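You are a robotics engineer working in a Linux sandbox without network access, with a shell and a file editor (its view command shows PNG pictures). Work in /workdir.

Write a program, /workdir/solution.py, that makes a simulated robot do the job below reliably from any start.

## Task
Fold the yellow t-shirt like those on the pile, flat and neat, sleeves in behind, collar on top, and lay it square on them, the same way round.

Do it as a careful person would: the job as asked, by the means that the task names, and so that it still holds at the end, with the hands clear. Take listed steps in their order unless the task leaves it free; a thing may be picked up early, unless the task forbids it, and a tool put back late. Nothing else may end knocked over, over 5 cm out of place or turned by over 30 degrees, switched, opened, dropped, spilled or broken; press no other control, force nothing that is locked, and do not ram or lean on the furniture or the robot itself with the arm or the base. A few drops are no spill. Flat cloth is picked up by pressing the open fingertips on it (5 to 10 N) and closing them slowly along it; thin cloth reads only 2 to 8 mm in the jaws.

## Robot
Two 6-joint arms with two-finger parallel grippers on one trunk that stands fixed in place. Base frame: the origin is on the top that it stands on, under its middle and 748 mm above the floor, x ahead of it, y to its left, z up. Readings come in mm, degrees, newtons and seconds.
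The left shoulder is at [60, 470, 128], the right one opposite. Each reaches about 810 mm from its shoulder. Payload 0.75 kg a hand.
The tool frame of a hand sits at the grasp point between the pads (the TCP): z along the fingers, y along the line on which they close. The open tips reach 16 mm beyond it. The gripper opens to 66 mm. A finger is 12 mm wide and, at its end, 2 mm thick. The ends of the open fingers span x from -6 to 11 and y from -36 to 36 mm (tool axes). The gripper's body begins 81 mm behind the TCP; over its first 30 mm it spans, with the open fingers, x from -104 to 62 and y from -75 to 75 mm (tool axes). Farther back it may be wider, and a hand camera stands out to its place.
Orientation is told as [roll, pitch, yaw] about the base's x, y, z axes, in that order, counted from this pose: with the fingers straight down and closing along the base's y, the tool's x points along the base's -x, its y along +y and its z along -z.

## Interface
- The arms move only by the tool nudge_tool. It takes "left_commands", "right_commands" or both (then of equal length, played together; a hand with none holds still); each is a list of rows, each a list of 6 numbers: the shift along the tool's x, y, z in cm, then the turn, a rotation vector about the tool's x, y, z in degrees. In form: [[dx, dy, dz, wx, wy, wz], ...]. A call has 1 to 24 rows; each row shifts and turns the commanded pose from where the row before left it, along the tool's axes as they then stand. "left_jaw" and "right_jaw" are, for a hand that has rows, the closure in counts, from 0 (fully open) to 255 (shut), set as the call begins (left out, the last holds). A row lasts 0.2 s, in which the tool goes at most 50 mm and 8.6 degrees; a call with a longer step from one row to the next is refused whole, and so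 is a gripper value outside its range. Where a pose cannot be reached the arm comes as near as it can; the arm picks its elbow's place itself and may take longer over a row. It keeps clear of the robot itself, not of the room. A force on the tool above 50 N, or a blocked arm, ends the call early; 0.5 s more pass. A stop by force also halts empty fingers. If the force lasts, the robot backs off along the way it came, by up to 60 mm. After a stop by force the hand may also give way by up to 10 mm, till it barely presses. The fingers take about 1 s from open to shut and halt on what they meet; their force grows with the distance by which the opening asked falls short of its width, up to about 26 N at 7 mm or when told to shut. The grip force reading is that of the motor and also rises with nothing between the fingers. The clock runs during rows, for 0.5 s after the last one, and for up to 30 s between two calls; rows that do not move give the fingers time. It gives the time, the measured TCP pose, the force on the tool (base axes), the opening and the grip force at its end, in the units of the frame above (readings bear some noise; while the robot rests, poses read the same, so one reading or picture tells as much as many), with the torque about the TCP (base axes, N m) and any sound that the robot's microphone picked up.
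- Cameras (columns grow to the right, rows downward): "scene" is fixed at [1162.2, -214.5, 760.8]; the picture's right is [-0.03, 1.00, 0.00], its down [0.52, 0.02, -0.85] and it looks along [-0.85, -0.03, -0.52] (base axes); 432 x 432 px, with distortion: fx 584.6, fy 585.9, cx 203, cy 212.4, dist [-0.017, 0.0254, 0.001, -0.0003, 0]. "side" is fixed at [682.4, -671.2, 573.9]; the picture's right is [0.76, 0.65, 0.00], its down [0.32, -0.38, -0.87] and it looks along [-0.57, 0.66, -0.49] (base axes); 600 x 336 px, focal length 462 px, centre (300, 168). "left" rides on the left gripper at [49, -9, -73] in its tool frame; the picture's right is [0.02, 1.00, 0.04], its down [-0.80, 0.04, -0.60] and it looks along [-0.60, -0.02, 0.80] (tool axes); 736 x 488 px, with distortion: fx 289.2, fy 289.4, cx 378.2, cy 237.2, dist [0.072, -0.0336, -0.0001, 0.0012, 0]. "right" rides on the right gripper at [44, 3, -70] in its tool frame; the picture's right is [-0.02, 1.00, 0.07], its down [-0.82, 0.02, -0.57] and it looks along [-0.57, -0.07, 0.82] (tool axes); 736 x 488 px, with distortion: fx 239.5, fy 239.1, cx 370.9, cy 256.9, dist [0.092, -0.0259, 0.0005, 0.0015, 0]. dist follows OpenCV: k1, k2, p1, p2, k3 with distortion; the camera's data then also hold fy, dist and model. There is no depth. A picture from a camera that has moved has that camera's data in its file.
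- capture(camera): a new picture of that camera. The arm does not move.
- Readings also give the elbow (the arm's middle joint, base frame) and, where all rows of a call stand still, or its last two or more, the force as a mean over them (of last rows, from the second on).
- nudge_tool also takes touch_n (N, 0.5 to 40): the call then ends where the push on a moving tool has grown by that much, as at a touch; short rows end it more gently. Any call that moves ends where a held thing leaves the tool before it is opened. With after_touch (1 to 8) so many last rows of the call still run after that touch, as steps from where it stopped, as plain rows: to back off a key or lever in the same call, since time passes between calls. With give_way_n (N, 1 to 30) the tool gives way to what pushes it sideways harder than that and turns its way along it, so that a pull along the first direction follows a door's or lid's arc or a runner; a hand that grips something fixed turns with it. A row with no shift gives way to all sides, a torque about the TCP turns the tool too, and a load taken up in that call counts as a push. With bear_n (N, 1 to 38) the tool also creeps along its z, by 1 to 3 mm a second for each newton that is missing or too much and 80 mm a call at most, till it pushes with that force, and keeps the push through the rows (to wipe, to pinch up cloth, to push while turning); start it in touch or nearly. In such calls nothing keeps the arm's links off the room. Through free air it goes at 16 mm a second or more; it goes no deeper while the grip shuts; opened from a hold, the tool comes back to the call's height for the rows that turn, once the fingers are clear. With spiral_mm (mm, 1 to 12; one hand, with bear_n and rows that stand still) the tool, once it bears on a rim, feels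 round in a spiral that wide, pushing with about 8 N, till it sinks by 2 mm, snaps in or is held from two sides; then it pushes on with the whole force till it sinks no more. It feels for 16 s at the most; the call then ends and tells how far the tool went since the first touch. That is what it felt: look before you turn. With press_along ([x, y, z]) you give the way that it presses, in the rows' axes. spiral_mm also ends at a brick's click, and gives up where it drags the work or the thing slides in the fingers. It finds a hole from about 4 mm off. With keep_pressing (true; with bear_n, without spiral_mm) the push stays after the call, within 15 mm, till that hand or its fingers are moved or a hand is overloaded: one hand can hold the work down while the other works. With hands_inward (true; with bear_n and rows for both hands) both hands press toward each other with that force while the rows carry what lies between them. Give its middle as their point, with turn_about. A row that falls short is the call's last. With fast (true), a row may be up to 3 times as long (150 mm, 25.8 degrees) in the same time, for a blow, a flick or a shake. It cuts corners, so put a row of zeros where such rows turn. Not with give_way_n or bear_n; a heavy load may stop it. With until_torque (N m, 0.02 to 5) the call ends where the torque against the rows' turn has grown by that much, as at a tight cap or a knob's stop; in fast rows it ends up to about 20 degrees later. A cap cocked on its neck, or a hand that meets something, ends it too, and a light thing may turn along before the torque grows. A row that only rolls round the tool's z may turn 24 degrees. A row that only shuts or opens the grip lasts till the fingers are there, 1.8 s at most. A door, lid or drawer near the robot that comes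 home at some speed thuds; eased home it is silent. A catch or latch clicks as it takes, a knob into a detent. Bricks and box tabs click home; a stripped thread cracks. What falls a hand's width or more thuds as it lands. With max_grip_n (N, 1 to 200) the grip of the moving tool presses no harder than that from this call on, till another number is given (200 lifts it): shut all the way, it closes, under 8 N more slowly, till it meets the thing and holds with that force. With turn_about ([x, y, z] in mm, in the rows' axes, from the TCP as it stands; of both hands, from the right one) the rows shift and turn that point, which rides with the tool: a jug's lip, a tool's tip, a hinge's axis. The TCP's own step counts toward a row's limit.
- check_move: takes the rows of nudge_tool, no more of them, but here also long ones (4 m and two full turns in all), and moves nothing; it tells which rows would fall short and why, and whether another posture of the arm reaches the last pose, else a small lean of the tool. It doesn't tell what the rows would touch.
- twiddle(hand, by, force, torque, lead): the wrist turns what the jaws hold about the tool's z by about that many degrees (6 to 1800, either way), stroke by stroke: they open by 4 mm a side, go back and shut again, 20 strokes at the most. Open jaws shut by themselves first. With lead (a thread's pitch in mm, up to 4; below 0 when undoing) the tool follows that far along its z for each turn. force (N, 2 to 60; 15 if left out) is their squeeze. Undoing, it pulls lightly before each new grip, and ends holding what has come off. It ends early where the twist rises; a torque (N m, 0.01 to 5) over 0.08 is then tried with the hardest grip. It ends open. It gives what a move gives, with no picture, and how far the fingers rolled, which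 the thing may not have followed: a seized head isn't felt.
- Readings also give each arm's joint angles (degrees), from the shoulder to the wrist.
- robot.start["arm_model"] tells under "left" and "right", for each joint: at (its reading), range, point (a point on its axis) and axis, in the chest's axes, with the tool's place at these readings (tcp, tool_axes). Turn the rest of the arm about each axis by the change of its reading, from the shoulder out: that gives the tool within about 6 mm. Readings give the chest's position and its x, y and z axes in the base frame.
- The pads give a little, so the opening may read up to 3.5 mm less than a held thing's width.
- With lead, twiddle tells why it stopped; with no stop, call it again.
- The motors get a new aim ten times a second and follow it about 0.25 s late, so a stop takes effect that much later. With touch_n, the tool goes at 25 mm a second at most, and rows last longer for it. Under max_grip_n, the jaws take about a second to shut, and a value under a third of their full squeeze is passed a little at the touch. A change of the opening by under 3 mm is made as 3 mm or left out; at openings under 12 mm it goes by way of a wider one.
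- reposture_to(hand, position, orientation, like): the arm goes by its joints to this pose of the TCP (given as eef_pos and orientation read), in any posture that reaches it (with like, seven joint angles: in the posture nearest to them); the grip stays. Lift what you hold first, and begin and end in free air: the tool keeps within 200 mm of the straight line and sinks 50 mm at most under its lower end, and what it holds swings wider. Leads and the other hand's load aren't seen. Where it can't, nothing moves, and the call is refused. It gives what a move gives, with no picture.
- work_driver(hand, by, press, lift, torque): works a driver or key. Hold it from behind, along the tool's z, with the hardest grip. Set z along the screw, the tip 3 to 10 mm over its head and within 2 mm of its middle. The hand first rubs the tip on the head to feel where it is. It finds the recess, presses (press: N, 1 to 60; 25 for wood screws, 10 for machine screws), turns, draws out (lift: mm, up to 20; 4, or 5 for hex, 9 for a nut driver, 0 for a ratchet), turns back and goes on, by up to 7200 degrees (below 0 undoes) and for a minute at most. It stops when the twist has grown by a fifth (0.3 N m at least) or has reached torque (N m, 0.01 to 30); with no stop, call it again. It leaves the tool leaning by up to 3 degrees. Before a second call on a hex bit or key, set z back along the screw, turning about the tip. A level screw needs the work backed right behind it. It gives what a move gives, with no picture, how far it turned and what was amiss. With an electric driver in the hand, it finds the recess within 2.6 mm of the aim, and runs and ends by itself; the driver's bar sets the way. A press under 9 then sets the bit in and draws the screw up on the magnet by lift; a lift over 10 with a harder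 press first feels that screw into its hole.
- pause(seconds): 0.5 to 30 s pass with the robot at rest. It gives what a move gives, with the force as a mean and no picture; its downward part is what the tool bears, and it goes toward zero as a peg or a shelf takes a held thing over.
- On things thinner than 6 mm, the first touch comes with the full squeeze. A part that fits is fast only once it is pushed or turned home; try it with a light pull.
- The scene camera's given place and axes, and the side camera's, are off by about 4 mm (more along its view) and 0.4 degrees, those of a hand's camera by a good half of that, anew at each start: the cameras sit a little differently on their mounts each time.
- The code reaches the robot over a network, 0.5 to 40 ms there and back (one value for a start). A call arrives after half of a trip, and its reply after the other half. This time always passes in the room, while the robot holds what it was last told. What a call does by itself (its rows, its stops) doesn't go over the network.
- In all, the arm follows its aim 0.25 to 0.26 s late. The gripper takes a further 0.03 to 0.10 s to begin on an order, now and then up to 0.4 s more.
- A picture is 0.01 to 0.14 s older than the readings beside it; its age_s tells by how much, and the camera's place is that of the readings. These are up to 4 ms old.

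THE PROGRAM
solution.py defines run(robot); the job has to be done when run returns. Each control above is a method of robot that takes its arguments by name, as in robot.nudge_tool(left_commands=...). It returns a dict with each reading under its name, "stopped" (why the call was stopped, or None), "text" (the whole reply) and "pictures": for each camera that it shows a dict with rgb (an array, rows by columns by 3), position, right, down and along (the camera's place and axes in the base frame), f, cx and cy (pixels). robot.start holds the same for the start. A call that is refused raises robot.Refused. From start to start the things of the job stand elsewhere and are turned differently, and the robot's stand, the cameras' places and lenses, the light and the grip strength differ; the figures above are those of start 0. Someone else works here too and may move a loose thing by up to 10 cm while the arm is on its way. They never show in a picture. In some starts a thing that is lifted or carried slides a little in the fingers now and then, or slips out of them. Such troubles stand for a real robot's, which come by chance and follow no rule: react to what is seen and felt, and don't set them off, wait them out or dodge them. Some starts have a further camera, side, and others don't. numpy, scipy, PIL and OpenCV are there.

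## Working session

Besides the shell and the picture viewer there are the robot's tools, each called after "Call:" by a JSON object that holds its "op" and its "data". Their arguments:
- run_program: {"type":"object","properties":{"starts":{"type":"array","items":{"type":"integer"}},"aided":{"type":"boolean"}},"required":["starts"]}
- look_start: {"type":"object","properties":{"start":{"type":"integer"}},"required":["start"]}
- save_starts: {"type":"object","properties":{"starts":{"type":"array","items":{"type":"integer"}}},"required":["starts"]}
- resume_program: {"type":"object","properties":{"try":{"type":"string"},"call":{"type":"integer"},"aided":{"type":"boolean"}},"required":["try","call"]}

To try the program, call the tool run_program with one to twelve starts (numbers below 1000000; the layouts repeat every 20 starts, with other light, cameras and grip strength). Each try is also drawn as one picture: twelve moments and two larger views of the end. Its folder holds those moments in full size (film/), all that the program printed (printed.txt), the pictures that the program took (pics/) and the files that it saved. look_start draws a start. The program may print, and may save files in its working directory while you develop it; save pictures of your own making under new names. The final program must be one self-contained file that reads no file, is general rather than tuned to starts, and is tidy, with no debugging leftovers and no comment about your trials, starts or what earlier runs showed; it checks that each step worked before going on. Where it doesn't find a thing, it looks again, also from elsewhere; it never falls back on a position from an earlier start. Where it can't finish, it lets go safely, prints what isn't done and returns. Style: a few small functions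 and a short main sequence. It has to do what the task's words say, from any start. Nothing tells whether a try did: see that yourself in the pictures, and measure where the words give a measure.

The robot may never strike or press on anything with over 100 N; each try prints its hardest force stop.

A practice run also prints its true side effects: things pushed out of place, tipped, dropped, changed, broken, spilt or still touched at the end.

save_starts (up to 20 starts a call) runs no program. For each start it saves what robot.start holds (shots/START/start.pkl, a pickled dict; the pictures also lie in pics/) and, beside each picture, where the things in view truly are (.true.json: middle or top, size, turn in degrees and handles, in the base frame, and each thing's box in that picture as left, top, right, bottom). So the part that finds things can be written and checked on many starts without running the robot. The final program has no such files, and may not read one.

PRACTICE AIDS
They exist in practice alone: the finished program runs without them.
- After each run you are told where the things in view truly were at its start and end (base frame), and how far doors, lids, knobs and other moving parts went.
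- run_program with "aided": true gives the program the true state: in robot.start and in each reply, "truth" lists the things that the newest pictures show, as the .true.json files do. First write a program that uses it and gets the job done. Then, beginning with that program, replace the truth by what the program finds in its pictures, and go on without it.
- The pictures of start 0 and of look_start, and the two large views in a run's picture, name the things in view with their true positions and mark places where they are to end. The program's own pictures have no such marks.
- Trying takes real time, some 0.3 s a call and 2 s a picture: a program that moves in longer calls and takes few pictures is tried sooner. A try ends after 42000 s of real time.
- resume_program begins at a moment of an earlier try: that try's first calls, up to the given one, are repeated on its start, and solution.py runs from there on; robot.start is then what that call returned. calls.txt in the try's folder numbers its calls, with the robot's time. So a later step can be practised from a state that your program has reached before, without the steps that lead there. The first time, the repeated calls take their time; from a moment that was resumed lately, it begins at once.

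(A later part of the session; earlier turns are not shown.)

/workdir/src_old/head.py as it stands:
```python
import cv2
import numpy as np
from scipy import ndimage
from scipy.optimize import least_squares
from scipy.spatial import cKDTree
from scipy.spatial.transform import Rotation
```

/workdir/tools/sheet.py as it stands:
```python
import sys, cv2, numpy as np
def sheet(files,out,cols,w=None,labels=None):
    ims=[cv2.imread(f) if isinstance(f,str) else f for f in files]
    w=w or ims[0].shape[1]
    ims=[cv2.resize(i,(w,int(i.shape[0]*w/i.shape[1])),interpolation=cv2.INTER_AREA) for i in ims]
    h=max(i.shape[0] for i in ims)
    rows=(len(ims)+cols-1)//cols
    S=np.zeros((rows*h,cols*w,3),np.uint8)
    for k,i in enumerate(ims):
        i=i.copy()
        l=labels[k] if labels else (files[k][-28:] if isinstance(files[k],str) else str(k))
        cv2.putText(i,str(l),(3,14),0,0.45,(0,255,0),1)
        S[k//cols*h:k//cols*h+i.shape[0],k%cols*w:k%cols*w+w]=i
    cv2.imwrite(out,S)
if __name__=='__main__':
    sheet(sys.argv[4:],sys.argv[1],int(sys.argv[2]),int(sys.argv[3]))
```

Call:
{"op": "run_program", "data": {"starts": [40,41,42,43,45,47,48,50,51,53,55,57], "aided": true}}

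```text
start 40: the program ran to its end; ended at 224 s after 103 calls; force stops 0; side effects: none; picture: runs/010_start40/film.png
truly, at the start (base frame, mm): yellow t-shirt middle [254.0, -188.0, -5.0], its own corners (two of the hem, then the upper outer ends) [[56.0, -33.0, -7.0], [45.0, -334.0, -6.0], [375.0, -382.0, -7.0], [368.0, 31.0, -6.0]], the middle of its top edge [427.0, -204.0, -4.0], 99% lying open; folded yellow t-shirt middle [339.0, 184.0, 42.0], turned 88.0 degrees; folded yellow t-shirt middle [338.0, 179.0, 22.0], turned 89.0 degrees; folded yellow t-shirt middle [343.0, 185.0, 1.0], turned 86.0 degrees
truly, at the end (base frame, mm): yellow t-shirt middle [337.0, 188.0, 67.0], its own corners (two of the hem, then the upper outer ends) [[261.0, 101.0, 54.0], [292.0, 236.0, 57.0], [274.0, 207.0, 56.0], [260.0, 151.0, 56.0]], the middle of its top edge [234.0, 206.0, 48.0], 31% lying open; folded yellow t-shirt middle [339.0, 184.0, 42.0], turned 88.0 degrees; folded yellow t-shirt middle [338.0, 179.0, 22.0], turned 89.0 degrees; folded yellow t-shirt middle [343.0, 185.0, 1.0], turned 86.0 degrees

start 41: the program ran to its end; ended at 258 s after 114 calls; force stops 0; side effects: none; picture: runs/010_start41/film.png
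truly, at the start (base frame, mm): yellow t-shirt middle [353.0, -143.0, -6.0], its own corners (two of the hem, then the upper outer ends) [[99.0, -159.0, -7.0], [292.0, -390.0, -6.0], [578.0, -255.0, -5.0], [282.0, 98.0, -5.0]], the middle of its top edge [491.0, -27.0, -7.0], 100% lying open; folded yellow t-shirt middle [168.0, 196.0, 42.0], turned 132.0 degrees; folded yellow t-shirt middle [171.0, 190.0, 22.0], turned 133.0 degrees; folded yellow t-shirt middle [170.0, 200.0, 1.0], turned 131.0 degrees
truly, at the end (base frame, mm): yellow t-shirt middle [151.0, 193.0, 66.0], its own corners (two of the hem, then the upper outer ends) [[165.0, 79.0, 31.0], [49.0, 212.0, 47.0], [76.0, 170.0, 54.0], [126.0, 133.0, 60.0]], the middle of its top edge [81.0, 134.0, 50.0], 33% lying open; folded yellow t-shirt middle [168.0, 196.0, 42.0], turned 132.0 degrees; folded yellow t-shirt middle [171.0, 190.0, 22.0], turned 133.0 degrees; folded yellow t-shirt middle [170.0, 200.0, 1.0], turned 131.0 degrees

start 42: the program crashed; ended at 103 s after 43 calls; force stops 0; side effects: none; picture: runs/010_start42/film.png
truly, at the start (base frame, mm): yellow t-shirt middle [296.0, -193.0, -6.0], its own corners (two of the hem, then the upper outer ends) [[84.0, -54.0, -8.0], [106.0, -355.0, -7.0], [421.0, -405.0, -8.0], [403.0, 23.0, -8.0]], the middle of its top edge [429.0, -216.0, -8.0], 96% lying open; folded yellow t-shirt middle [211.0, 198.0, 41.0], turned 96.0 degrees; folded yellow t-shirt middle [211.0, 192.0, 20.0], turned 97.0 degrees; folded yellow t-shirt middle [215.0, 200.0, 0.0], turned 94.0 degrees
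truly, at the end (base frame, mm): yellow t-shirt middle [296.0, -193.0, -6.0], its own corners (two of the hem, then the upper outer ends) [[84.0, -54.0, -8.0], [106.0, -355.0, -7.0], [421.0, -405.0, -8.0], [403.0, 23.0, -8.0]], the middle of its top edge [429.0, -216.0, -8.0], 96% lying open; folded yellow t-shirt middle [211.0, 198.0, 41.0], turned 96.0 degrees; folded yellow t-shirt middle [211.0, 192.0, 20.0], turned 97.0 degrees; folded yellow t-shirt middle [215.0, 200.0, 0.0], turned 94.0 degrees
Traceback (most recent call last):
  File "solution.py", line 759, in run
    bench.survey()
    ~~~~~~~~~~~~^^
  File "solution.py", line 487, in survey
    raise Setback("the shirt and the pile were not both found")
<run_path>.Setback: the shirt and the pile were not both found

start 43: the program ran to its end; ended at 261 s after 115 calls; force stops 0; side effects: none; picture: runs/010_start43/film.png
truly, at the start (base frame, mm): yellow t-shirt middle [398.0, -200.0, -2.0], its own corners (two of the hem, then the upper outer ends) [[205.0, -37.0, -3.0], [185.0, -337.0, -3.0], [486.0, -435.0, -2.0], [508.0, 21.0, 7.0]], the middle of its top edge [575.0, -209.0, -3.0], 100% lying open; folded yellow t-shirt middle [408.0, 197.0, 46.0], turned 96.0 degrees; folded yellow t-shirt middle [408.0, 188.0, 26.0], turned 97.0 degrees; folded yellow t-shirt middle [412.0, 195.0, 5.0], turned 95.0 degrees; price stand middle [94.0, 330.0, 51.0], turned 21.0 degrees
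truly, at the end (base frame, mm): yellow t-shirt middle [405.0, 185.0, 69.0], its own corners (two of the hem, then the upper outer ends) [[373.0, 129.0, 45.0], [370.0, 234.0, 39.0], [353.0, 197.0, 54.0], [365.0, 187.0, 44.0]], the middle of its top edge [316.0, 179.0, 38.0], 27% lying open; price stand middle [94.0, 330.0, 51.0], turned 21.0 degrees; folded yellow t-shirt middle [472.0, 183.0, 46.0], turned 94.0 degrees; folded yellow t-shirt middle [408.0, 174.0, 26.0], turned 90.0 degrees; folded yellow t-shirt middle [414.0, 182.0, 5.0], turned 87.0 degrees

start 45: the program ran to its end; ended at 252 s after 117 calls; force stops 0; side effects: none; picture: runs/010_start45/film.png
truly, at the start (base frame, mm): yellow t-shirt middle [420.0, -193.0, -3.0], its own corners (two of the hem, then the upper outer ends) [[228.0, -34.0, -4.0], [209.0, -333.0, -4.0], [435.0, -291.0, 16.0], [540.0, 23.0, -4.0]], the middle of its top edge [599.0, -213.0, -4.0], 98% lying open; folded yellow t-shirt middle [498.0, 201.0, 45.0], turned 91.0 degrees; folded yellow t-shirt middle [497.0, 193.0, 24.0], turned 92.0 degrees; folded yellow t-shirt middle [502.0, 200.0, 4.0], turned 89.0 degrees; price stand middle [112.0, 328.0, 50.0], turned 26.0 degrees
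truly, at the end (base frame, mm): yellow t-shirt middle [476.0, 191.0, 69.0], its own corners (two of the hem, then the upper outer ends) [[464.0, 108.0, 38.0], [448.0, 219.0, 58.0], [425.0, 222.0, 57.0], [419.0, 152.0, 56.0]], the middle of its top edge [401.0, 196.0, 56.0], 32% lying open; price stand middle [112.0, 328.0, 50.0], turned 26.0 degrees; folded yellow t-shirt middle [498.0, 201.0, 45.0], turned 91.0 degrees; folded yellow t-shirt middle [497.0, 193.0, 24.0], turned 92.0 degrees; folded yellow t-shirt middle [502.0, 200.0, 4.0], turned 89.0 degrees

start 47: the simulator could not run this start; take another

start 48: the program crashed; ended at 180 s after 84 calls; force stops 0; side effects: none; picture: runs/010_start48/film.png
truly, at the start (base frame, mm): yellow t-shirt middle [348.0, -135.0, -5.0], its own corners (two of the hem, then the upper outer ends) [[98.0, -148.0, -6.0], [291.0, -372.0, -6.0], [576.0, -232.0, -6.0], [280.0, -76.0, 6.0]], the middle of its top edge [480.0, -8.0, -6.0], 94% lying open; folded yellow t-shirt middle [154.0, 187.0, 43.0], turned 118.0 degrees; folded yellow t-shirt middle [156.0, 183.0, 22.0], turned 119.0 degrees; folded yellow t-shirt middle [159.0, 192.0, 2.0], turned 117.0 degrees
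truly, at the end (base frame, mm): yellow t-shirt middle [363.0, -90.0, 0.0], its own corners (two of the hem, then the upper outer ends) [[229.0, 88.0, 0.0], [159.0, -83.0, -6.0], [457.0, -135.0, -7.0], [391.0, -12.0, 4.0]], the middle of its top edge [513.0, -183.0, -6.0], 58% lying open; folded yellow t-shirt middle [154.0, 187.0, 43.0], turned 118.0 degrees; folded yellow t-shirt middle [156.0, 183.0, 22.0], turned 119.0 degrees; folded yellow t-shirt middle [159.0, 192.0, 2.0], turned 117.0 degrees
an arm did not get where it was sent
Traceback (most recent call last):
  File "solution.py", line 769, in run
    fold_onto_pile(bench, shirt)
    ~~~~~~~~~~~~~~^^^^^^^^^^^^^^
  File "solution.py", line 745, in fold_onto_pile
    bench.pinch(plan, grips, opening=V['open'], force=12)
    ~~~~~~~~~~~^^^^^^^^^^^^^^^^^^^^^^^^^^^^^^^^^^^^^^^^^^
  File "solution.py", line 564, in pinch
    arms.travel({hand: (xyz(grip.spot, self.table + 55), attitude(grip.yaw, grip.tilt)) for hand, grip in grips.items()})
    ~~~~~~~~~~~^^^^^^^^^^^^^^^^^^^^^^^^^^^^^^^^^^^^^^^^^^^^^^^^^^^^^^^^^^^^^^^^^^^^^^^^^^^^^^^^^^^^^^^^^^^^^^^^^^^^^^^^^^
  File "solution.py", line 227, in travel
    self.follow(min(options)[2], opening=66)
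    ~~~~~~~~~~~^^^^^^^^^^^^^^^^^^^^^^^^^^^^^
  File "solution.py", line 184, in follow
    self.nudge({hand: path[first:first + 24] for hand, path in poses.items()}, opening)
    ~~~~~~~~~~^^^^^^^^^^^^^^^^^^^^^^^^^^^^^^^^^^^^^^^^^^^^^^^^^^^^^^^^^^^^^^^^^^^^^^^^^
  File "solution.py", line 201, in nudge
    raise Setback(self.readings["stopped"] or "an arm did not get where it was sent")
<run_path>.Setback: an arm did not get where it was sent

During handling of the above exception, another exception occurred:

Traceback (most recent call last):
  File "solution.py", line 774, in run
    bench.release()
    ~~~~~~~~~~~~~^^
  File "solution.py", line 613, in release
    self.arms.follow({hand: [(tip - 35 * axes[:, 2] + [0, 0, rise], axes) for rise in (5, 35)]
    ~~~~~~~~~~~~~~~~^^^^^^^^^^^^^^^^^^^^^^^^^^^^^^^^^^^^^^^^^^^^^^^^^^^^^^^^^^^^^^^^^^^^^^^^^^
  File "solution.py", line 184, in follow
    self.nudge({hand: path[first:first + 24] for hand, path in poses.items()}, opening)
    ~~~~~~~~~~^^^^^^^^^^^^^^^^^^^^^^^^^^^^^^^^^^^^^^^^^^^^^^^^^^^^^^^^^^^^^^^^^^^^^^^^^
  File "solution.py", line 201, in nudge
    raise Setback(self.readings["stopped"] or "an arm did not get where it was sent")
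<run_path>.Setback: an arm did not get where it was sent

start 50: the program crashed; ended at 197 s after 94 calls; force stops 0; side effects: none; picture: runs/010_start50/film.png
truly, at the start (base frame, mm): yellow t-shirt middle [246.0, -187.0, -5.0], its own corners (two of the hem, then the upper outer ends) [[123.0, -175.0, 16.0], [41.0, -335.0, -5.0], [348.0, -411.0, -7.0], [339.0, 48.0, -6.0]], the middle of its top edge [424.0, -180.0, -7.0], 97% lying open; folded yellow t-shirt middle [263.0, 188.0, 42.0], turned 58.0 degrees; folded yellow t-shirt middle [265.0, 183.0, 22.0], turned 59.0 degrees; folded yellow t-shirt middle [273.0, 183.0, 1.0], turned 56.0 degrees
truly, at the end (base frame, mm): yellow t-shirt middle [266.0, -83.0, -1.0], its own corners (two of the hem, then the upper outer ends) [[185.0, -38.0, 7.0], [68.0, -54.0, -7.0], [357.0, -108.0, -8.0], [358.0, 45.0, -7.0]], the middle of its top edge [406.0, -189.0, -7.0], 57% lying open; folded yellow t-shirt middle [263.0, 188.0, 42.0], turned 58.0 degrees; folded yellow t-shirt middle [265.0, 183.0, 22.0], turned 59.0 degrees; folded yellow t-shirt middle [273.0, 183.0, 1.0], turned 56.0 degrees
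an arm did not get where it was sent
Traceback (most recent call last):
  File "solution.py", line 769, in run
    fold_onto_pile(bench, shirt)
    ~~~~~~~~~~~~~~^^^^^^^^^^^^^^
  File "solution.py", line 745, in fold_onto_pile
    bench.pinch(plan, grips, opening=V['open'], force=12)
    ~~~~~~~~~~~^^^^^^^^^^^^^^^^^^^^^^^^^^^^^^^^^^^^^^^^^^
  File "solution.py", line 564, in pinch
    arms.travel({hand: (xyz(grip.spot, self.table + 55), attitude(grip.yaw, grip.tilt)) for hand, grip in grips.items()})
    ~~~~~~~~~~~^^^^^^^^^^^^^^^^^^^^^^^^^^^^^^^^^^^^^^^^^^^^^^^^^^^^^^^^^^^^^^^^^^^^^^^^^^^^^^^^^^^^^^^^^^^^^^^^^^^^^^^^^^
  File "solution.py", line 227, in travel
    self.follow(min(options)[2], opening=66)
    ~~~~~~~~~~~^^^^^^^^^^^^^^^^^^^^^^^^^^^^^
  File "solution.py", line 184, in follow
    self.nudge({hand: path[first:first + 24] for hand, path in poses.items()}, opening)
    ~~~~~~~~~~^^^^^^^^^^^^^^^^^^^^^^^^^^^^^^^^^^^^^^^^^^^^^^^^^^^^^^^^^^^^^^^^^^^^^^^^^
  File "solution.py", line 201, in nudge
    raise Setback(self.readings["stopped"] or "an arm did not get where it was sent")
<run_path>.Setback: an arm did not get where it was sent

During handling of the above exception, another exception occurred:

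Traceback (most recent call last):
  File "solution.py", line 774, in run
    bench.release()
    ~~~~~~~~~~~~~^^
  File "solution.py", line 613, in release
    self.arms.follow({hand: [(tip - 35 * axes[:, 2] + [0, 0, rise], axes) for rise in (5, 35)]
    ~~~~~~~~~~~~~~~~^^^^^^^^^^^^^^^^^^^^^^^^^^^^^^^^^^^^^^^^^^^^^^^^^^^^^^^^^^^^^^^^^^^^^^^^^^
  File "solution.py", line 184, in follow
    self.nudge({hand: path[first:first + 24] for hand, path in poses.items()}, opening)
    ~~~~~~~~~~^^^^^^^^^^^^^^^^^^^^^^^^^^^^^^^^^^^^^^^^^^^^^^^^^^^^^^^^^^^^^^^^^^^^^^^^^
  File "solution.py", line 201, in nudge
    raise Setback(self.readings["stopped"] or "an arm did not get where it was sent")
<run_path>.Setback: an arm did not get where it was sent

start 51: the program ran to its end; ended at 249 s after 113 calls; force stops 0; side effects: none; picture: runs/010_start51/film.png
truly, at the start (base frame, mm): yellow t-shirt middle [269.0, -163.0, 1.0], its own corners (two of the hem, then the upper outer ends) [[57.0, -32.0, 0.0], [79.0, -332.0, 0.0], [334.0, -273.0, 31.0], [358.0, 67.0, 0.0]], the middle of its top edge [450.0, -158.0, 0.0], 97% lying open; folded yellow t-shirt middle [298.0, 231.0, 49.0], turned 82.0 degrees; folded yellow t-shirt middle [298.0, 226.0, 28.0], turned 83.0 degrees; folded yellow t-shirt middle [305.0, 232.0, 8.0], turned 80.0 degrees
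truly, at the end (base frame, mm): yellow t-shirt middle [288.0, 229.0, 70.0], its own corners (two of the hem, then the upper outer ends) [[205.0, 173.0, 20.0], [261.0, 312.0, 23.0], [236.0, 225.0, 71.0], [232.0, 236.0, 55.0]], the middle of its top edge [217.0, 246.0, 27.0], 27% lying open; folded yellow t-shirt middle [338.0, 215.0, 49.0], turned 84.0 degrees; folded yellow t-shirt middle [337.0, 211.0, 28.0], turned 85.0 degrees; folded yellow t-shirt middle [343.0, 217.0, 8.0], turned 82.0 degrees

start 53: the program ran to its end; ended at 264 s after 120 calls; force stops 1, the hardest at 72 N; side effects: none; picture: runs/010_start53/film.png
truly, at the start (base frame, mm): yellow t-shirt middle [338.0, -126.0, -6.0], its own corners (two of the hem, then the upper outer ends) [[83.0, -143.0, -6.0], [271.0, -233.0, 1.0], [558.0, -250.0, -7.0], [272.0, 111.0, -6.0]], the middle of its top edge [477.0, -20.0, -7.0], 96% lying open; folded yellow t-shirt middle [100.0, 198.0, 42.0], turned 108.0 degrees; folded yellow t-shirt middle [103.0, 195.0, 21.0], turned 109.0 degrees
truly, at the end (base frame, mm): yellow t-shirt middle [100.0, 196.0, 61.0], its own corners (two of the hem, then the upper outer ends) [[65.0, 84.0, 34.0], [50.0, 277.0, -4.0], [57.0, 193.0, 58.0], [43.0, 143.0, 39.0]], the middle of its top edge [9.0, 164.0, 33.0], 32% lying open; folded yellow t-shirt middle [140.0, 206.0, 42.0], turned 108.0 degrees; folded yellow t-shirt middle [103.0, 195.0, 21.0], turned 109.0 degrees; folded yellow t-shirt middle [106.0, 203.0, 1.0], turned 107.0 degrees
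stopped in row 5 (right hand): the force on the tool passed its limit at 72 N (the readings are from after the stop); the commanded pose is now the measured one

start 55: the program crashed; ended at 116 s after 57 calls; force stops 0; side effects: none; picture: runs/010_start55/film.png
truly, at the start (base frame, mm): yellow t-shirt middle [334.0, -138.0, -6.0], its own corners (two of the hem, then the upper outer ends) [[92.0, -151.0, -8.0], [278.0, -386.0, -7.0], [356.0, -171.0, 6.0], [285.0, 101.0, -7.0]], the middle of its top edge [487.0, -35.0, -8.0], 92% lying open; folded yellow t-shirt middle [140.0, 198.0, 41.0], turned 131.0 degrees; folded yellow t-shirt middle [145.0, 192.0, 21.0], turned 133.0 degrees; folded yellow t-shirt middle [143.0, 201.0, 1.0], turned 130.0 degrees
truly, at the end (base frame, mm): yellow t-shirt middle [348.0, -148.0, -3.0], its own corners (two of the hem, then the upper outer ends) [[162.0, -219.0, -8.0], [271.0, -372.0, -8.0], [359.0, -160.0, 9.0], [439.0, -100.0, -8.0]], the middle of its top edge [481.0, -23.0, -8.0], 64% lying open; folded yellow t-shirt middle [145.0, 192.0, 21.0], turned 133.0 degrees; folded yellow t-shirt middle [140.0, 198.0, 41.0], turned 131.0 degrees; folded yellow t-shirt middle [143.0, 201.0, 1.0], turned 130.0 degrees
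an arm did not get where it was sent
Traceback (most recent call last):
  File "solution.py", line 762, in run
    shirt = bench.find_shirt()
  File "solution.py", line 527, in find_shirt
    views += self.look(hand, self.shirt_spot, self.table, [(0, wrist, 520) for wrist in wrists])
             ~~~~~~~~~^^^^^^^^^^^^^^^^^^^^^^^^^^^^^^^^^^^^^^^^^^^^^^^^^^^^^^^^^^^^^^^^^^^^^^^^^^
  File "solution.py", line 468, in look
    self.arms.travel({hand: viewpoint(hand, xyz(spot, height), self.floor, *shot)})
    ~~~~~~~~~~~~~~~~^^^^^^^^^^^^^^^^^^^^^^^^^^^^^^^^^^^^^^^^^^^^^^^^^^^^^^^^^^^^^^^
  File "solution.py", line 227, in travel
    self.follow(min(options)[2], opening=66)
    ~~~~~~~~~~~^^^^^^^^^^^^^^^^^^^^^^^^^^^^^
  File "solution.py", line 184, in follow
    self.nudge({hand: path[first:first + 24] for hand, path in poses.items()}, opening)
    ~~~~~~~~~~^^^^^^^^^^^^^^^^^^^^^^^^^^^^^^^^^^^^^^^^^^^^^^^^^^^^^^^^^^^^^^^^^^^^^^^^^
  File "solution.py", line 201, in nudge
    raise Setback(self.readings["stopped"] or "an arm did not get where it was sent")
<run_path>.Setback: an arm did not get where it was sent

During handling of the above exception, another exception occurred:

Traceback (most recent call last):
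  File "solution.py", line 774, in run
    bench.release()
    ~~~~~~~~~~~~~^^
  File "solution.py", line 613, in release
    self.arms.follow({hand: [(tip - 35 * axes[:, 2] + [0, 0, rise], axes) for rise in (5, 35)]
    ~~~~~~~~~~~~~~~~^^^^^^^^^^^^^^^^^^^^^^^^^^^^^^^^^^^^^^^^^^^^^^^^^^^^^^^^^^^^^^^^^^^^^^^^^^
  File "solution.py", line 184, in follow
    self.nudge({hand: path[first:first + 24] for hand, path in poses.items()}, opening)
    ~~~~~~~~~~^^^^^^^^^^^^^^^^^^^^^^^^^^^^^^^^^^^^^^^^^^^^^^^^^^^^^^^^^^^^^^^^^^^^^^^^^
  File "solution.py", line 201, in nudge
    raise Setback(self.readings["stopped"] or "an arm did not get where it was sent")
<run_path>.Setback: stopped in row 2 (left hand): the arm was blocked (arm near the other arm); the commanded pose is now the measured one

start 57: the program ran to its end; ended at 232 s after 106 calls; force stops 0; side effects: none; picture: runs/010_start57/film.png
truly, at the start (base frame, mm): yellow t-shirt middle [290.0, -190.0, -2.0], its own corners (two of the hem, then the upper outer ends) [[80.0, -48.0, -3.0], [92.0, -349.0, -2.0], [401.0, -416.0, -2.0], [382.0, 44.0, -2.0]], the middle of its top edge [470.0, -183.0, -3.0], 100% lying open; folded yellow t-shirt middle [212.0, 150.0, 46.0], turned 119.0 degrees; folded yellow t-shirt middle [215.0, 146.0, 25.0], turned 120.0 degrees; folded yellow t-shirt middle [217.0, 152.0, 5.0], turned 117.0 degrees
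truly, at the end (base frame, mm): yellow t-shirt middle [209.0, 152.0, 75.0], its own corners (two of the hem, then the upper outer ends) [[183.0, 26.0, 48.0], [122.0, 208.0, 70.0], [161.0, 143.0, 62.0], [176.0, 123.0, 61.0]], the middle of its top edge [127.0, 103.0, 57.0], 30% lying open; folded yellow t-shirt middle [212.0, 150.0, 46.0], turned 119.0 degrees; folded yellow t-shirt middle [216.0, 146.0, 25.0], turned 120.0 degrees; folded yellow t-shirt middle [217.0, 152.0, 5.0], turned 117.0 degrees
```

```bash
cd /workdir && cat > tools/rep.py <<'E'
import sys,glob,os,re,cv2,numpy as np; sys.path.insert(0,'/workdir/tools')
from sheet import sheet
run=sys.argv[1]; mode=sys.argv[2]; sel=sys.argv[3:]
D=[d for d in sorted(glob.glob(f'/workdir/runs/{run}_*'),key=lambda d:int(re.findall(r'start(\d+)',d)[0])) if os.path.exists(d+'/log.txt') and (not sel or d.split('start')[1] in sel)]
ims=[];L=[]; blank=np.zeros((490,540,3),np.uint8)
if mode=='plans':
    cols=[]
    for d in D:
        lines=[l for l in open(d+'/log.txt') if re.match('shirt|pile|close|SETB',l)]; k=0; fs=[]
        for l,nx in zip(lines,lines[1:]+['']):
            if l[:4] in('shir','pile'): k+=1
            if l.startswith('shirt') and not nx.startswith('shirt'): fs.append(f'{d}/plan{k:02d}_shirt.png')
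        cols.append(fs[1:])
    for d,c in zip(D,cols):
        for k,f in enumerate(c): ims.append(cv2.imread(f)); L.append(d.split('start')[1]+'.'+str(k+1))
    sheet(ims,'/workdir/view/a.png',min(8,len(ims)),200 if len(ims)>8 else 300 if len(ims)<6 else 220,L)
if mode=='end':
    for d in D:
        if not os.path.exists(d+'/end_top.png'): continue
        var=open(d+'/log.txt').readline()[4:].strip(); t=cv2.resize(cv2.imread(d+'/end_top.png'),(250,254),interpolation=cv2.INTER_AREA)
        s=np.vstack([cv2.resize(cv2.imread(f'{d}/end_side{k}.png') if os.path.exists(f'{d}/end_side{k}.png') else blank,(160,127),interpolation=cv2.INTER_AREA) for k in (0,1)])
        ims.append(np.hstack([t,s])); L.append(d.split('start')[1]+' '+var)
    sheet(ims,'/workdir/view/b.png',min(4,len(ims)),410,L)
if mode=='log':
    for d in D:
        print('==',d[14:]); os.system(f"grep -vE '^(\\[|   T|calib)|leans' {d}/log.txt | cut -c1-110")
E
python3 tools/rep.py 010 plans; python3 tools/rep.py 010 end; for d in runs/010_*; do echo $d $(grep -E '^coarse' $d/log.txt | head -1) $(grep ^calib $d/log.txt | sed 's/.*}//') $(grep ^pile $d/log.txt | cut -d']' -f2); done
```

```text
runs/010_start40 coarse [(27,-186) -5.0] 0.76 [(642,174) -180.8] 0.66 -6.9 0.64 (339,189) 0.74 50.1 81.2 206.5 (340,189) 0.74 49.1 81.5 206.5
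runs/010_start41 coarse [(210,-319) 41.9] 0.69 [(418,343) -145.0] 0.64 -6.7 0.62 (164,198) 0.70 46.3 82.4 206.5 (164,199) 0.77 47.3 81.9 208.0
runs/010_start42 coarse [(66,-203) 8.1] 0.55 [(-135,210) 36.0] 0.37
runs/010_start43 coarse [(170,-206) -3.0] 0.78 [(692,189) -176.6] 0.73 -5.2 0.65 (405,203) 0.74 50.8 81.3 208.5 (404,205) 0.78 51.8 81.7 209.5
runs/010_start45 coarse [(221,-198) -7.1] 0.71 [(796,200) -179.8] 0.61 -4.6 0.61 (497,205) 0.74 48.4 81.5 206.5 (496,206) 0.81 50.4 80.7 207.5
runs/010_start48 coarse [(173,-250) 43.2] 0.68 [(420,363) -148.4] 0.68 -4.4 1.06 (156,186) 0.66 49.6 81.1 207.5 (156,186) 0.70 51.6 80.3 208.5
runs/010_start50 coarse [(43,-148) -1.89] 0.77 [(532,28) 147.3] 0.70 -6.6 0.86 (262,189) 0.65 51.4 80.7 208.5 (261,189) 0.69 52.4 80.8 208.5
runs/010_start51 coarse [(77,-213) 2.9] 0.69 [(612,171) -187.1] 0.79 -0.48 0.60 (290,238) 0.75 58.5 80.4 208.5 (290,238) 0.74 55.5 80.9 208.5
runs/010_start53 coarse [(160,-262) 36.7] 0.69 [(403,285) -162.8] 0.72 -6.5 0.53 (99,200) 0.71 50.5 81.6 207.5 (100,200) 0.76 50.5 81.4 207.0
runs/010_start55 coarse [(181,-245) 40.0] 0.67 [(360,425) -134.4] 0.72 -2.0 0.79 (140,197) 0.73 51.0 80.9 209.0
runs/010_start57 coarse [(89,-224) 4.7] 0.82 [(457,279) -149.0] 0.79 -4.1 0.55 (207,154) 0.70 56.9 80.3 209.5 (208,155) 0.72 56.9 79.9 209.5
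```

View /workdir/view/a.png

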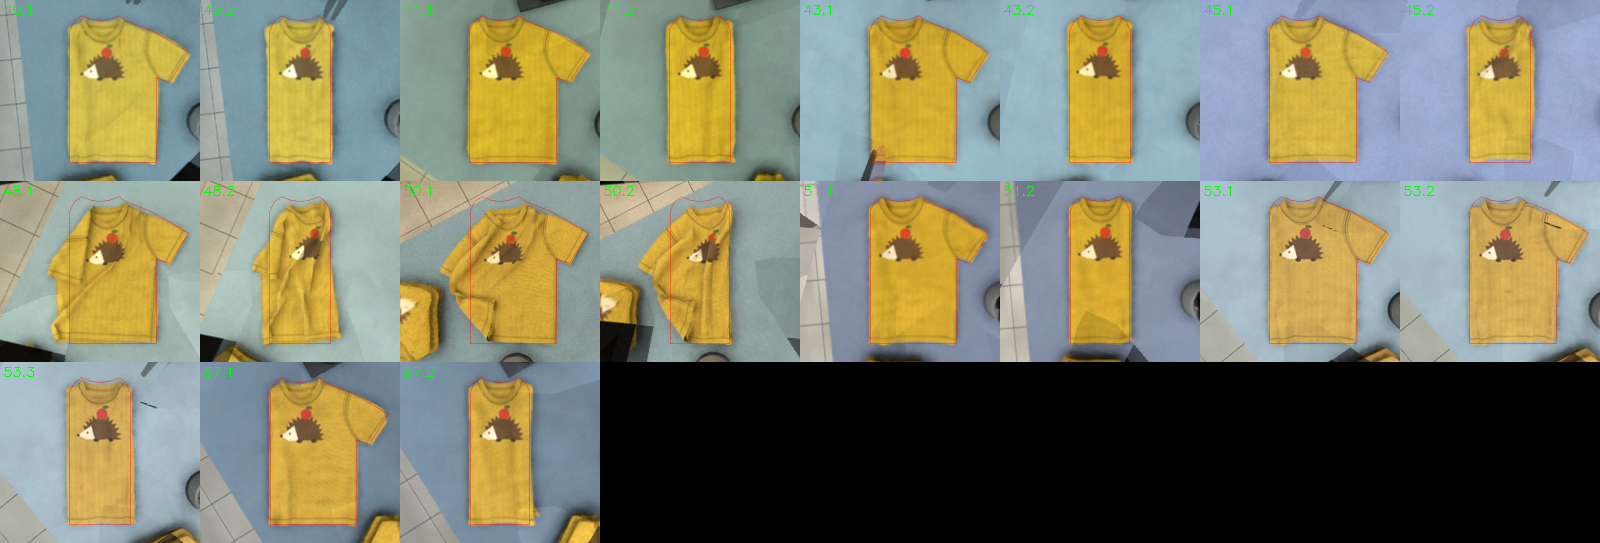

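View /workdir/view/b.png

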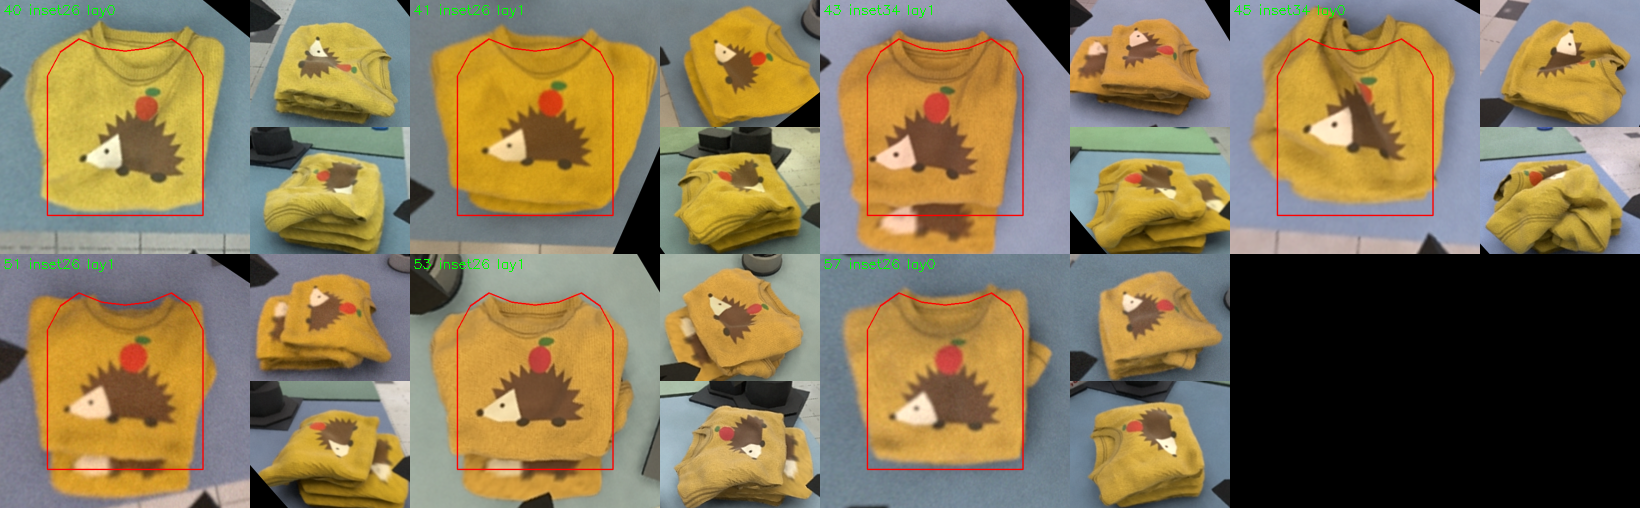

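```bash
cd /workdir && cat build.sh && wc -l src/*.py && cat src/head.py src/motion.py
```

```text
#!/bin/sh
cd /workdir
if [ "$1" = final ]; then cat src/head.py src/motion.py src/vision.py src/shapes.py src/task.py | grep -v '#DBG' > solution.py
else cat src/head.py src/motion.py src/vision.py src/shapes.py src/task.py src/dbg.py src/opts.py > solution.py; fi
python3 -c "import solution" && wc -l solution.py
   53 src/dbg.py
   53 src/exp.py
   15 src/head.py
  214 src/motion.py
    1 src/opts.py
   88 src/shapes.py
  350 src/task.py
  109 src/vision.py
  883 total
"""Fold a t-shirt with two arms and lay it on the pile of folded ones.

The shirt stays face up. Both hands pinch it on a fold line and lay it down so that the part beyond
the line ends up underneath: one side, then the other, then the lower half, which is done on the pile.
Places on the table are complex numbers (x + iy, mm); in the shirt's own frame the real part runs from
the middle of the hem to the collar and the imaginary part to the left.
"""
from typing import NamedTuple

import cv2
import numpy as np
from scipy import ndimage
from scipy.spatial import ConvexHull, cKDTree
from scipy.spatial.transform import Rotation

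# ---------------------------------------------------------------- geometry and arms

HANDS = ("left", "right")
SHOULDER = {"left": np.array([60.0, 470.0, 128.0]), "right": np.array([60.0, -470.0, 128.0])}
UPPER_ARM, FOREARM, HAND, ELBOW_SET = 305.9, 300.0, 199.7, 11.3
TIP = np.array([2.5, 0.0, 16.0])
HAND_BALLS = np.array([[0, 0, -55, 25], [45, 0, -85, 22], [-78, 0, -102, 40], [0, 52, -100, 32],
                       [0, -52, -100, 32], [0, 0, -145, 42], [0, 0, -200, 42]], float)
LEANS = (np.arange(-45, 46, 15.0), np.arange(-45, 76, 7.5), np.arange(-75, 76, 7.5))


class Setback(Exception):
    """A step did not work."""


class Frame(NamedTuple):
    origin: complex
    angle: float

    def at(self, local):
        return self.origin + spin(self.angle) * local

    def local(self, spot):
        return (spot - self.origin) / spin(self.angle)


def spin(degrees):
    return np.exp(1j * np.radians(degrees))


def wrap(degrees):
    return (degrees + 180) % 360 - 180


def xyz(spot, z=0.0):
    return np.stack(np.broadcast_arrays(np.real(spot), np.imag(spot), z), -1)


def combinations(*ranges):
    return [axis.ravel() for axis in np.meshgrid(*ranges, indexing="ij")]


def about(axis, degrees):
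    """Rotation matrices about a base axis (0, 1, 2) for an array of angles."""
    a = np.radians(np.asarray(degrees, float))
    i, j = (axis + 1) % 3, (axis + 2) % 3
    m = np.zeros(a.shape + (3, 3))
    m[..., axis, axis] = 1
    m[..., i, i] = m[..., j, j] = np.cos(a)
    m[..., j, i], m[..., i, j] = np.sin(a), -np.sin(a)
    return m


def attitude(yaw, tilt=0.0, roll=0.0):
    """Tool axes for a pinched ridge along yaw; the fingers point along it by tilt, to its left by roll."""
    return about(2, yaw) @ about(0, roll) @ about(1, 180 - np.asarray(tilt, float))


def forward(hand, q):
    """Fingertip position and tool axes for six joint angles."""
    waist = about(2, q[0])
    forearm = waist @ about(1, q[1] + q[2])
    axes = forearm @ about(2, q[3]) @ about(1, q[4]) @ about(2, q[5])
    wrist = SHOULDER[hand] + UPPER_ARM * (waist @ about(1, q[1] + ELBOW_SET))[:, 2] + FOREARM * forearm[:, 2]
    return wrist + axes @ (TIP + [0, 0, HAND]), axes


def inverse(hand, tip, axes):
    """Joint angles, elbow and shoulder-to-wrist distance for fingertip poses."""
    w = tip - axes @ (TIP + [0, 0, HAND]) - SHOULDER[hand]
    span = np.linalg.norm(w, axis=-1)
    waist = np.degrees(np.arctan2(w[..., 1], w[..., 0]))
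    line = np.degrees(np.arccos(w[..., 2] / span))

    def corner(near, far):
        return np.degrees(np.arccos(np.clip((near ** 2 + span ** 2 - far ** 2) / (2 * near * span), -1, 1)))

    upper, fore = line - corner(UPPER_ARM, FOREARM), line + corner(FOREARM, UPPER_ARM)
    m = np.swapaxes(about(2, waist) @ about(1, fore), -1, -2) @ axes
    wrist = np.degrees([np.arctan2(m[..., 1, 2], m[..., 0, 2]), np.arccos(np.clip(m[..., 2, 2], -1, 1)),
                        np.arctan2(m[..., 2, 1], -m[..., 2, 0])])
    elbow = SHOULDER[hand] + UPPER_ARM * (about(2, waist) @ about(1, upper))[..., 2]
    return np.stack([waist, upper - ELBOW_SET, fore - upper + ELBOW_SET, *wrist], -1), elbow, span


def arm_balls(hand, tip, axes, elbow=None):
    """Centres and radii of balls that cover the hand and the forearm."""
    elbow = inverse(hand, tip, axes)[1] if elbow is None else elbow
    balls = np.asarray(tip)[..., None, :] + (HAND_BALLS[:, :3] - TIP) @ np.swapaxes(axes, -1, -2)
    wrist = balls[..., -1:, :]
    forearm = wrist + np.linspace(0.2, 1, 5)[:, None] * (elbow[..., None, :] - wrist)
    return np.concatenate([balls, forearm], -2), np.r_[HAND_BALLS[:, 3], 40, 36, 32, 40, 48]


def strain(hand, tip, axes, floor, other=None):
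    """By how much (mm or degrees) poses pass the arm's limits or come too near to anything; 0 is fine."""
    q, elbow, span = inverse(hand, tip, axes)
    balls, radii = arm_balls(hand, tip, axes, elbow)
    spots, bottom = balls[..., 0] + 1j * balls[..., 1], balls[..., 2] - radii
    mast = abs(spots) - radii - np.interp(bottom, [50, 70, 140], [58, 40, 25])
    own_base = abs(spots[..., :7] - complex(*SHOULDER[hand][:2])) - radii[:7] - 95
    over = [span - 598, q[..., 1] - 67, -70 - q[..., 1], q[..., 2] - 172, abs(q[..., 3]) - 115,
            14 - q[..., 4], q[..., 4] - 119, abs(q[..., 5]) - 165,
            (floor(spots) + 10 - bottom).max(-1), 8 - mast.min(-1), -own_base.min(-1)]
    if other is not None:
        gaps = np.linalg.norm(balls[..., None, :] - other[0], axis=-1) - radii[:, None] - other[1]
        over.append(8 - gaps.min((-1, -2)))
    return np.maximum(over, 0).sum(0)


def lean_along(hand, tips, yaws, wishes, weights, floor, others):
    """Tool axes along a path: the smoothest (twist, tilt, roll) that keep near the wishes and within reach."""
    grid = np.stack(np.meshgrid(*LEANS, indexing="ij"), -1)
    turned = attitude(*np.moveaxis(grid, -1, 0))
    totals = []
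    for tip, yaw, wish, weight, other in zip(tips, yaws, wishes, weights, others):
        cost = ((grid - wish) ** 2 * weight).sum(-1) + 3000 * strain(hand, tip, about(2, yaw) @ turned, floor, other)
        if totals:
            before = totals[-1]
            for axis, values in enumerate(LEANS):
                jump = 4 * (values[:, None] - values) ** 2
                before = np.moveaxis((np.moveaxis(before, axis, -1)[..., None, :] + jump).min(-1), -1, axis)
            cost += before
        totals.append(cost)
    grid, leans = grid.reshape(-1, 3), []
    for total in totals[::-1]:
        jump = 4 * ((grid - leans[-1]) ** 2).sum(-1) if leans else 0
        leans.append(grid[np.argmin(total.ravel() + jump)])
    twist, tilt, roll = np.transpose(leans[::-1])
    dbg(hand, 'leans', [tuple(int(x) for x in l) for l in leans[::4][::-1]], 'strain', strain(hand, tips, attitude(yaws + twist, tilt, roll), floor).max().round()) #DBG
    return attitude(yaws + twist, tilt, roll)


PARKED = {"left": (np.array([330.0, 430.0, 280.0]), attitude(0)), "right": (np.array([330.0, -520.0, 280.0]), attitude(0))}


class Arms:
    """Both arms, moved by absolute fingertip poses that are corrected for the joints' errors."""

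    def __init__(self, robot, floor):
        self.robot, self.floor = robot, floor
        self.errors = {hand: np.zeros(12) for hand in HANDS}
        self.readings = dict(robot.pause(seconds=0.5))
        self.sent = {hand: self.reading(hand) for hand in HANDS}

    def reading(self, hand):
        axes = Rotation.from_euler("xyz", self.readings[hand + "_orientation"], degrees=True).as_matrix() @ attitude(0)
        return np.array(self.readings[hand + "_eef_pos"]) + axes @ TIP, axes

    def shifted(self, hand, pose, sign):
        return forward(hand, inverse(hand, *pose)[0] + sign * self.errors[hand][:6])

    def aim(self, hand, rise=0.0):
        tip, axes = self.shifted(hand, self.sent[hand], 1)
        return tip + [0, 0, rise], axes

    def follow(self, paths, step=45.0, opening=None):
        """Pass through the poses, all hands in step."""
        paths = {hand: [self.sent[hand], *(self.shifted(hand, pose, -1) for pose in path)] for hand, path in paths.items()}
        poses = {hand: [] for hand in paths}
        for legs in zip(*(zip(path, path[1:]) for path in paths.values())):
            turns = [Rotation.from_matrix(b[1] @ a[1].T).as_rotvec() for a, b in legs]
            count = int(np.ceil(max(1, *(np.linalg.norm(b[0] - a[0]) / step for a, b in legs),
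                                    *(np.degrees(np.linalg.norm(turn)) / 8.4 for turn in turns))))
            for hand, (a, b), turn in zip(paths, legs, turns):
                poses[hand] += [(a[0] + f * (b[0] - a[0]), Rotation.from_rotvec(f * turn).as_matrix() @ a[1])
                                for f in np.arange(1, count + 1) / count]
        for first in range(0, max(map(len, poses.values())), 24):
            self.nudge({hand: path[first:first + 24] for hand, path in poses.items()}, opening)

    def nudge(self, poses, opening):
        args = {}
        for hand, path in poses.items():
            args[hand + "_commands"] = [
                [*(r0.T @ (p1 - r1 @ TIP - p0 + r0 @ TIP) / 10).tolist(),
                 *Rotation.from_matrix(r0.T @ r1).as_rotvec(degrees=True).tolist()]
                for (p0, r0), (p1, r1) in zip([self.sent[hand], *path], path)]
            if opening is not None:
                args[hand + "_jaw"] = int(round(255 * (1 - opening / 66)))
        self.readings.update(self.robot.nudge_tool(**args))
        self.sent.update({hand: path[-1] for hand, path in poses.items()})
        log_move(self, poses) #DBG
        astray = any(np.linalg.norm(self.reading(hand)[0] - self.sent[hand][0]) > 55 for hand in poses)
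        if self.readings["stopped"] or astray:
            self.sent.update({hand: self.reading(hand) for hand in poses})
            raise Setback(self.readings["stopped"] or "an arm did not get where it was sent")

    def raised(self, hand, pose):
        """Joint angles for the pose, lifted clear of what lies on the table as far as the arm allows."""
        tips = pose[0] + np.linspace(0, 1, 8)[:, None] * [0, 0, max(0, 160 - pose[0][2])]
        return inverse(hand, tips[np.argmin(30 * strain(hand, tips, pose[1], self.floor) - tips[:, 2])], pose[1])[0]

    def route(self, hand, goal, aside):
        """Poses up, across and down to the goal; aside, the hand turns while the arm is swung outward."""
        first, last = self.raised(hand, self.aim(hand)), self.raised(hand, goal)
        joints = np.linspace(first, last, 4)
        if aside:
            joints[1:3] = first, last
            joints[1:3, 0] = -25 * np.sign(SHOULDER[hand][1])
        joints = [first, *(q for a, b in zip(joints, joints[1:]) for q in np.linspace(a, b, 4)[1:])]
        return [forward(hand, q) for q in joints] + [goal]

    def travel(self, goals):
        """Move the empty, open hands to their goals; a hand with none is parked."""
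        goals, options = {**PARKED, **goals}, []
        for aside in ((0, 0), (0, 1), (1, 0), (1, 1)):
            paths = {hand: self.route(hand, goals[hand], way) for hand, way in zip(HANDS, aside)}
            risk = sum(strain("left", *left, self.floor, arm_balls("right", *right)) + strain("right", *right, self.floor)
                       for left, right in zip(paths["left"][1:-2], paths["right"][1:-2]))
            options.append((risk + 8 * sum(aside), aside, paths))
        dbg('travel', [round(o[0]) for o in options]) if options[0][0] > 8 else 0 #DBG
        self.follow(min(options)[2], opening=66)
```

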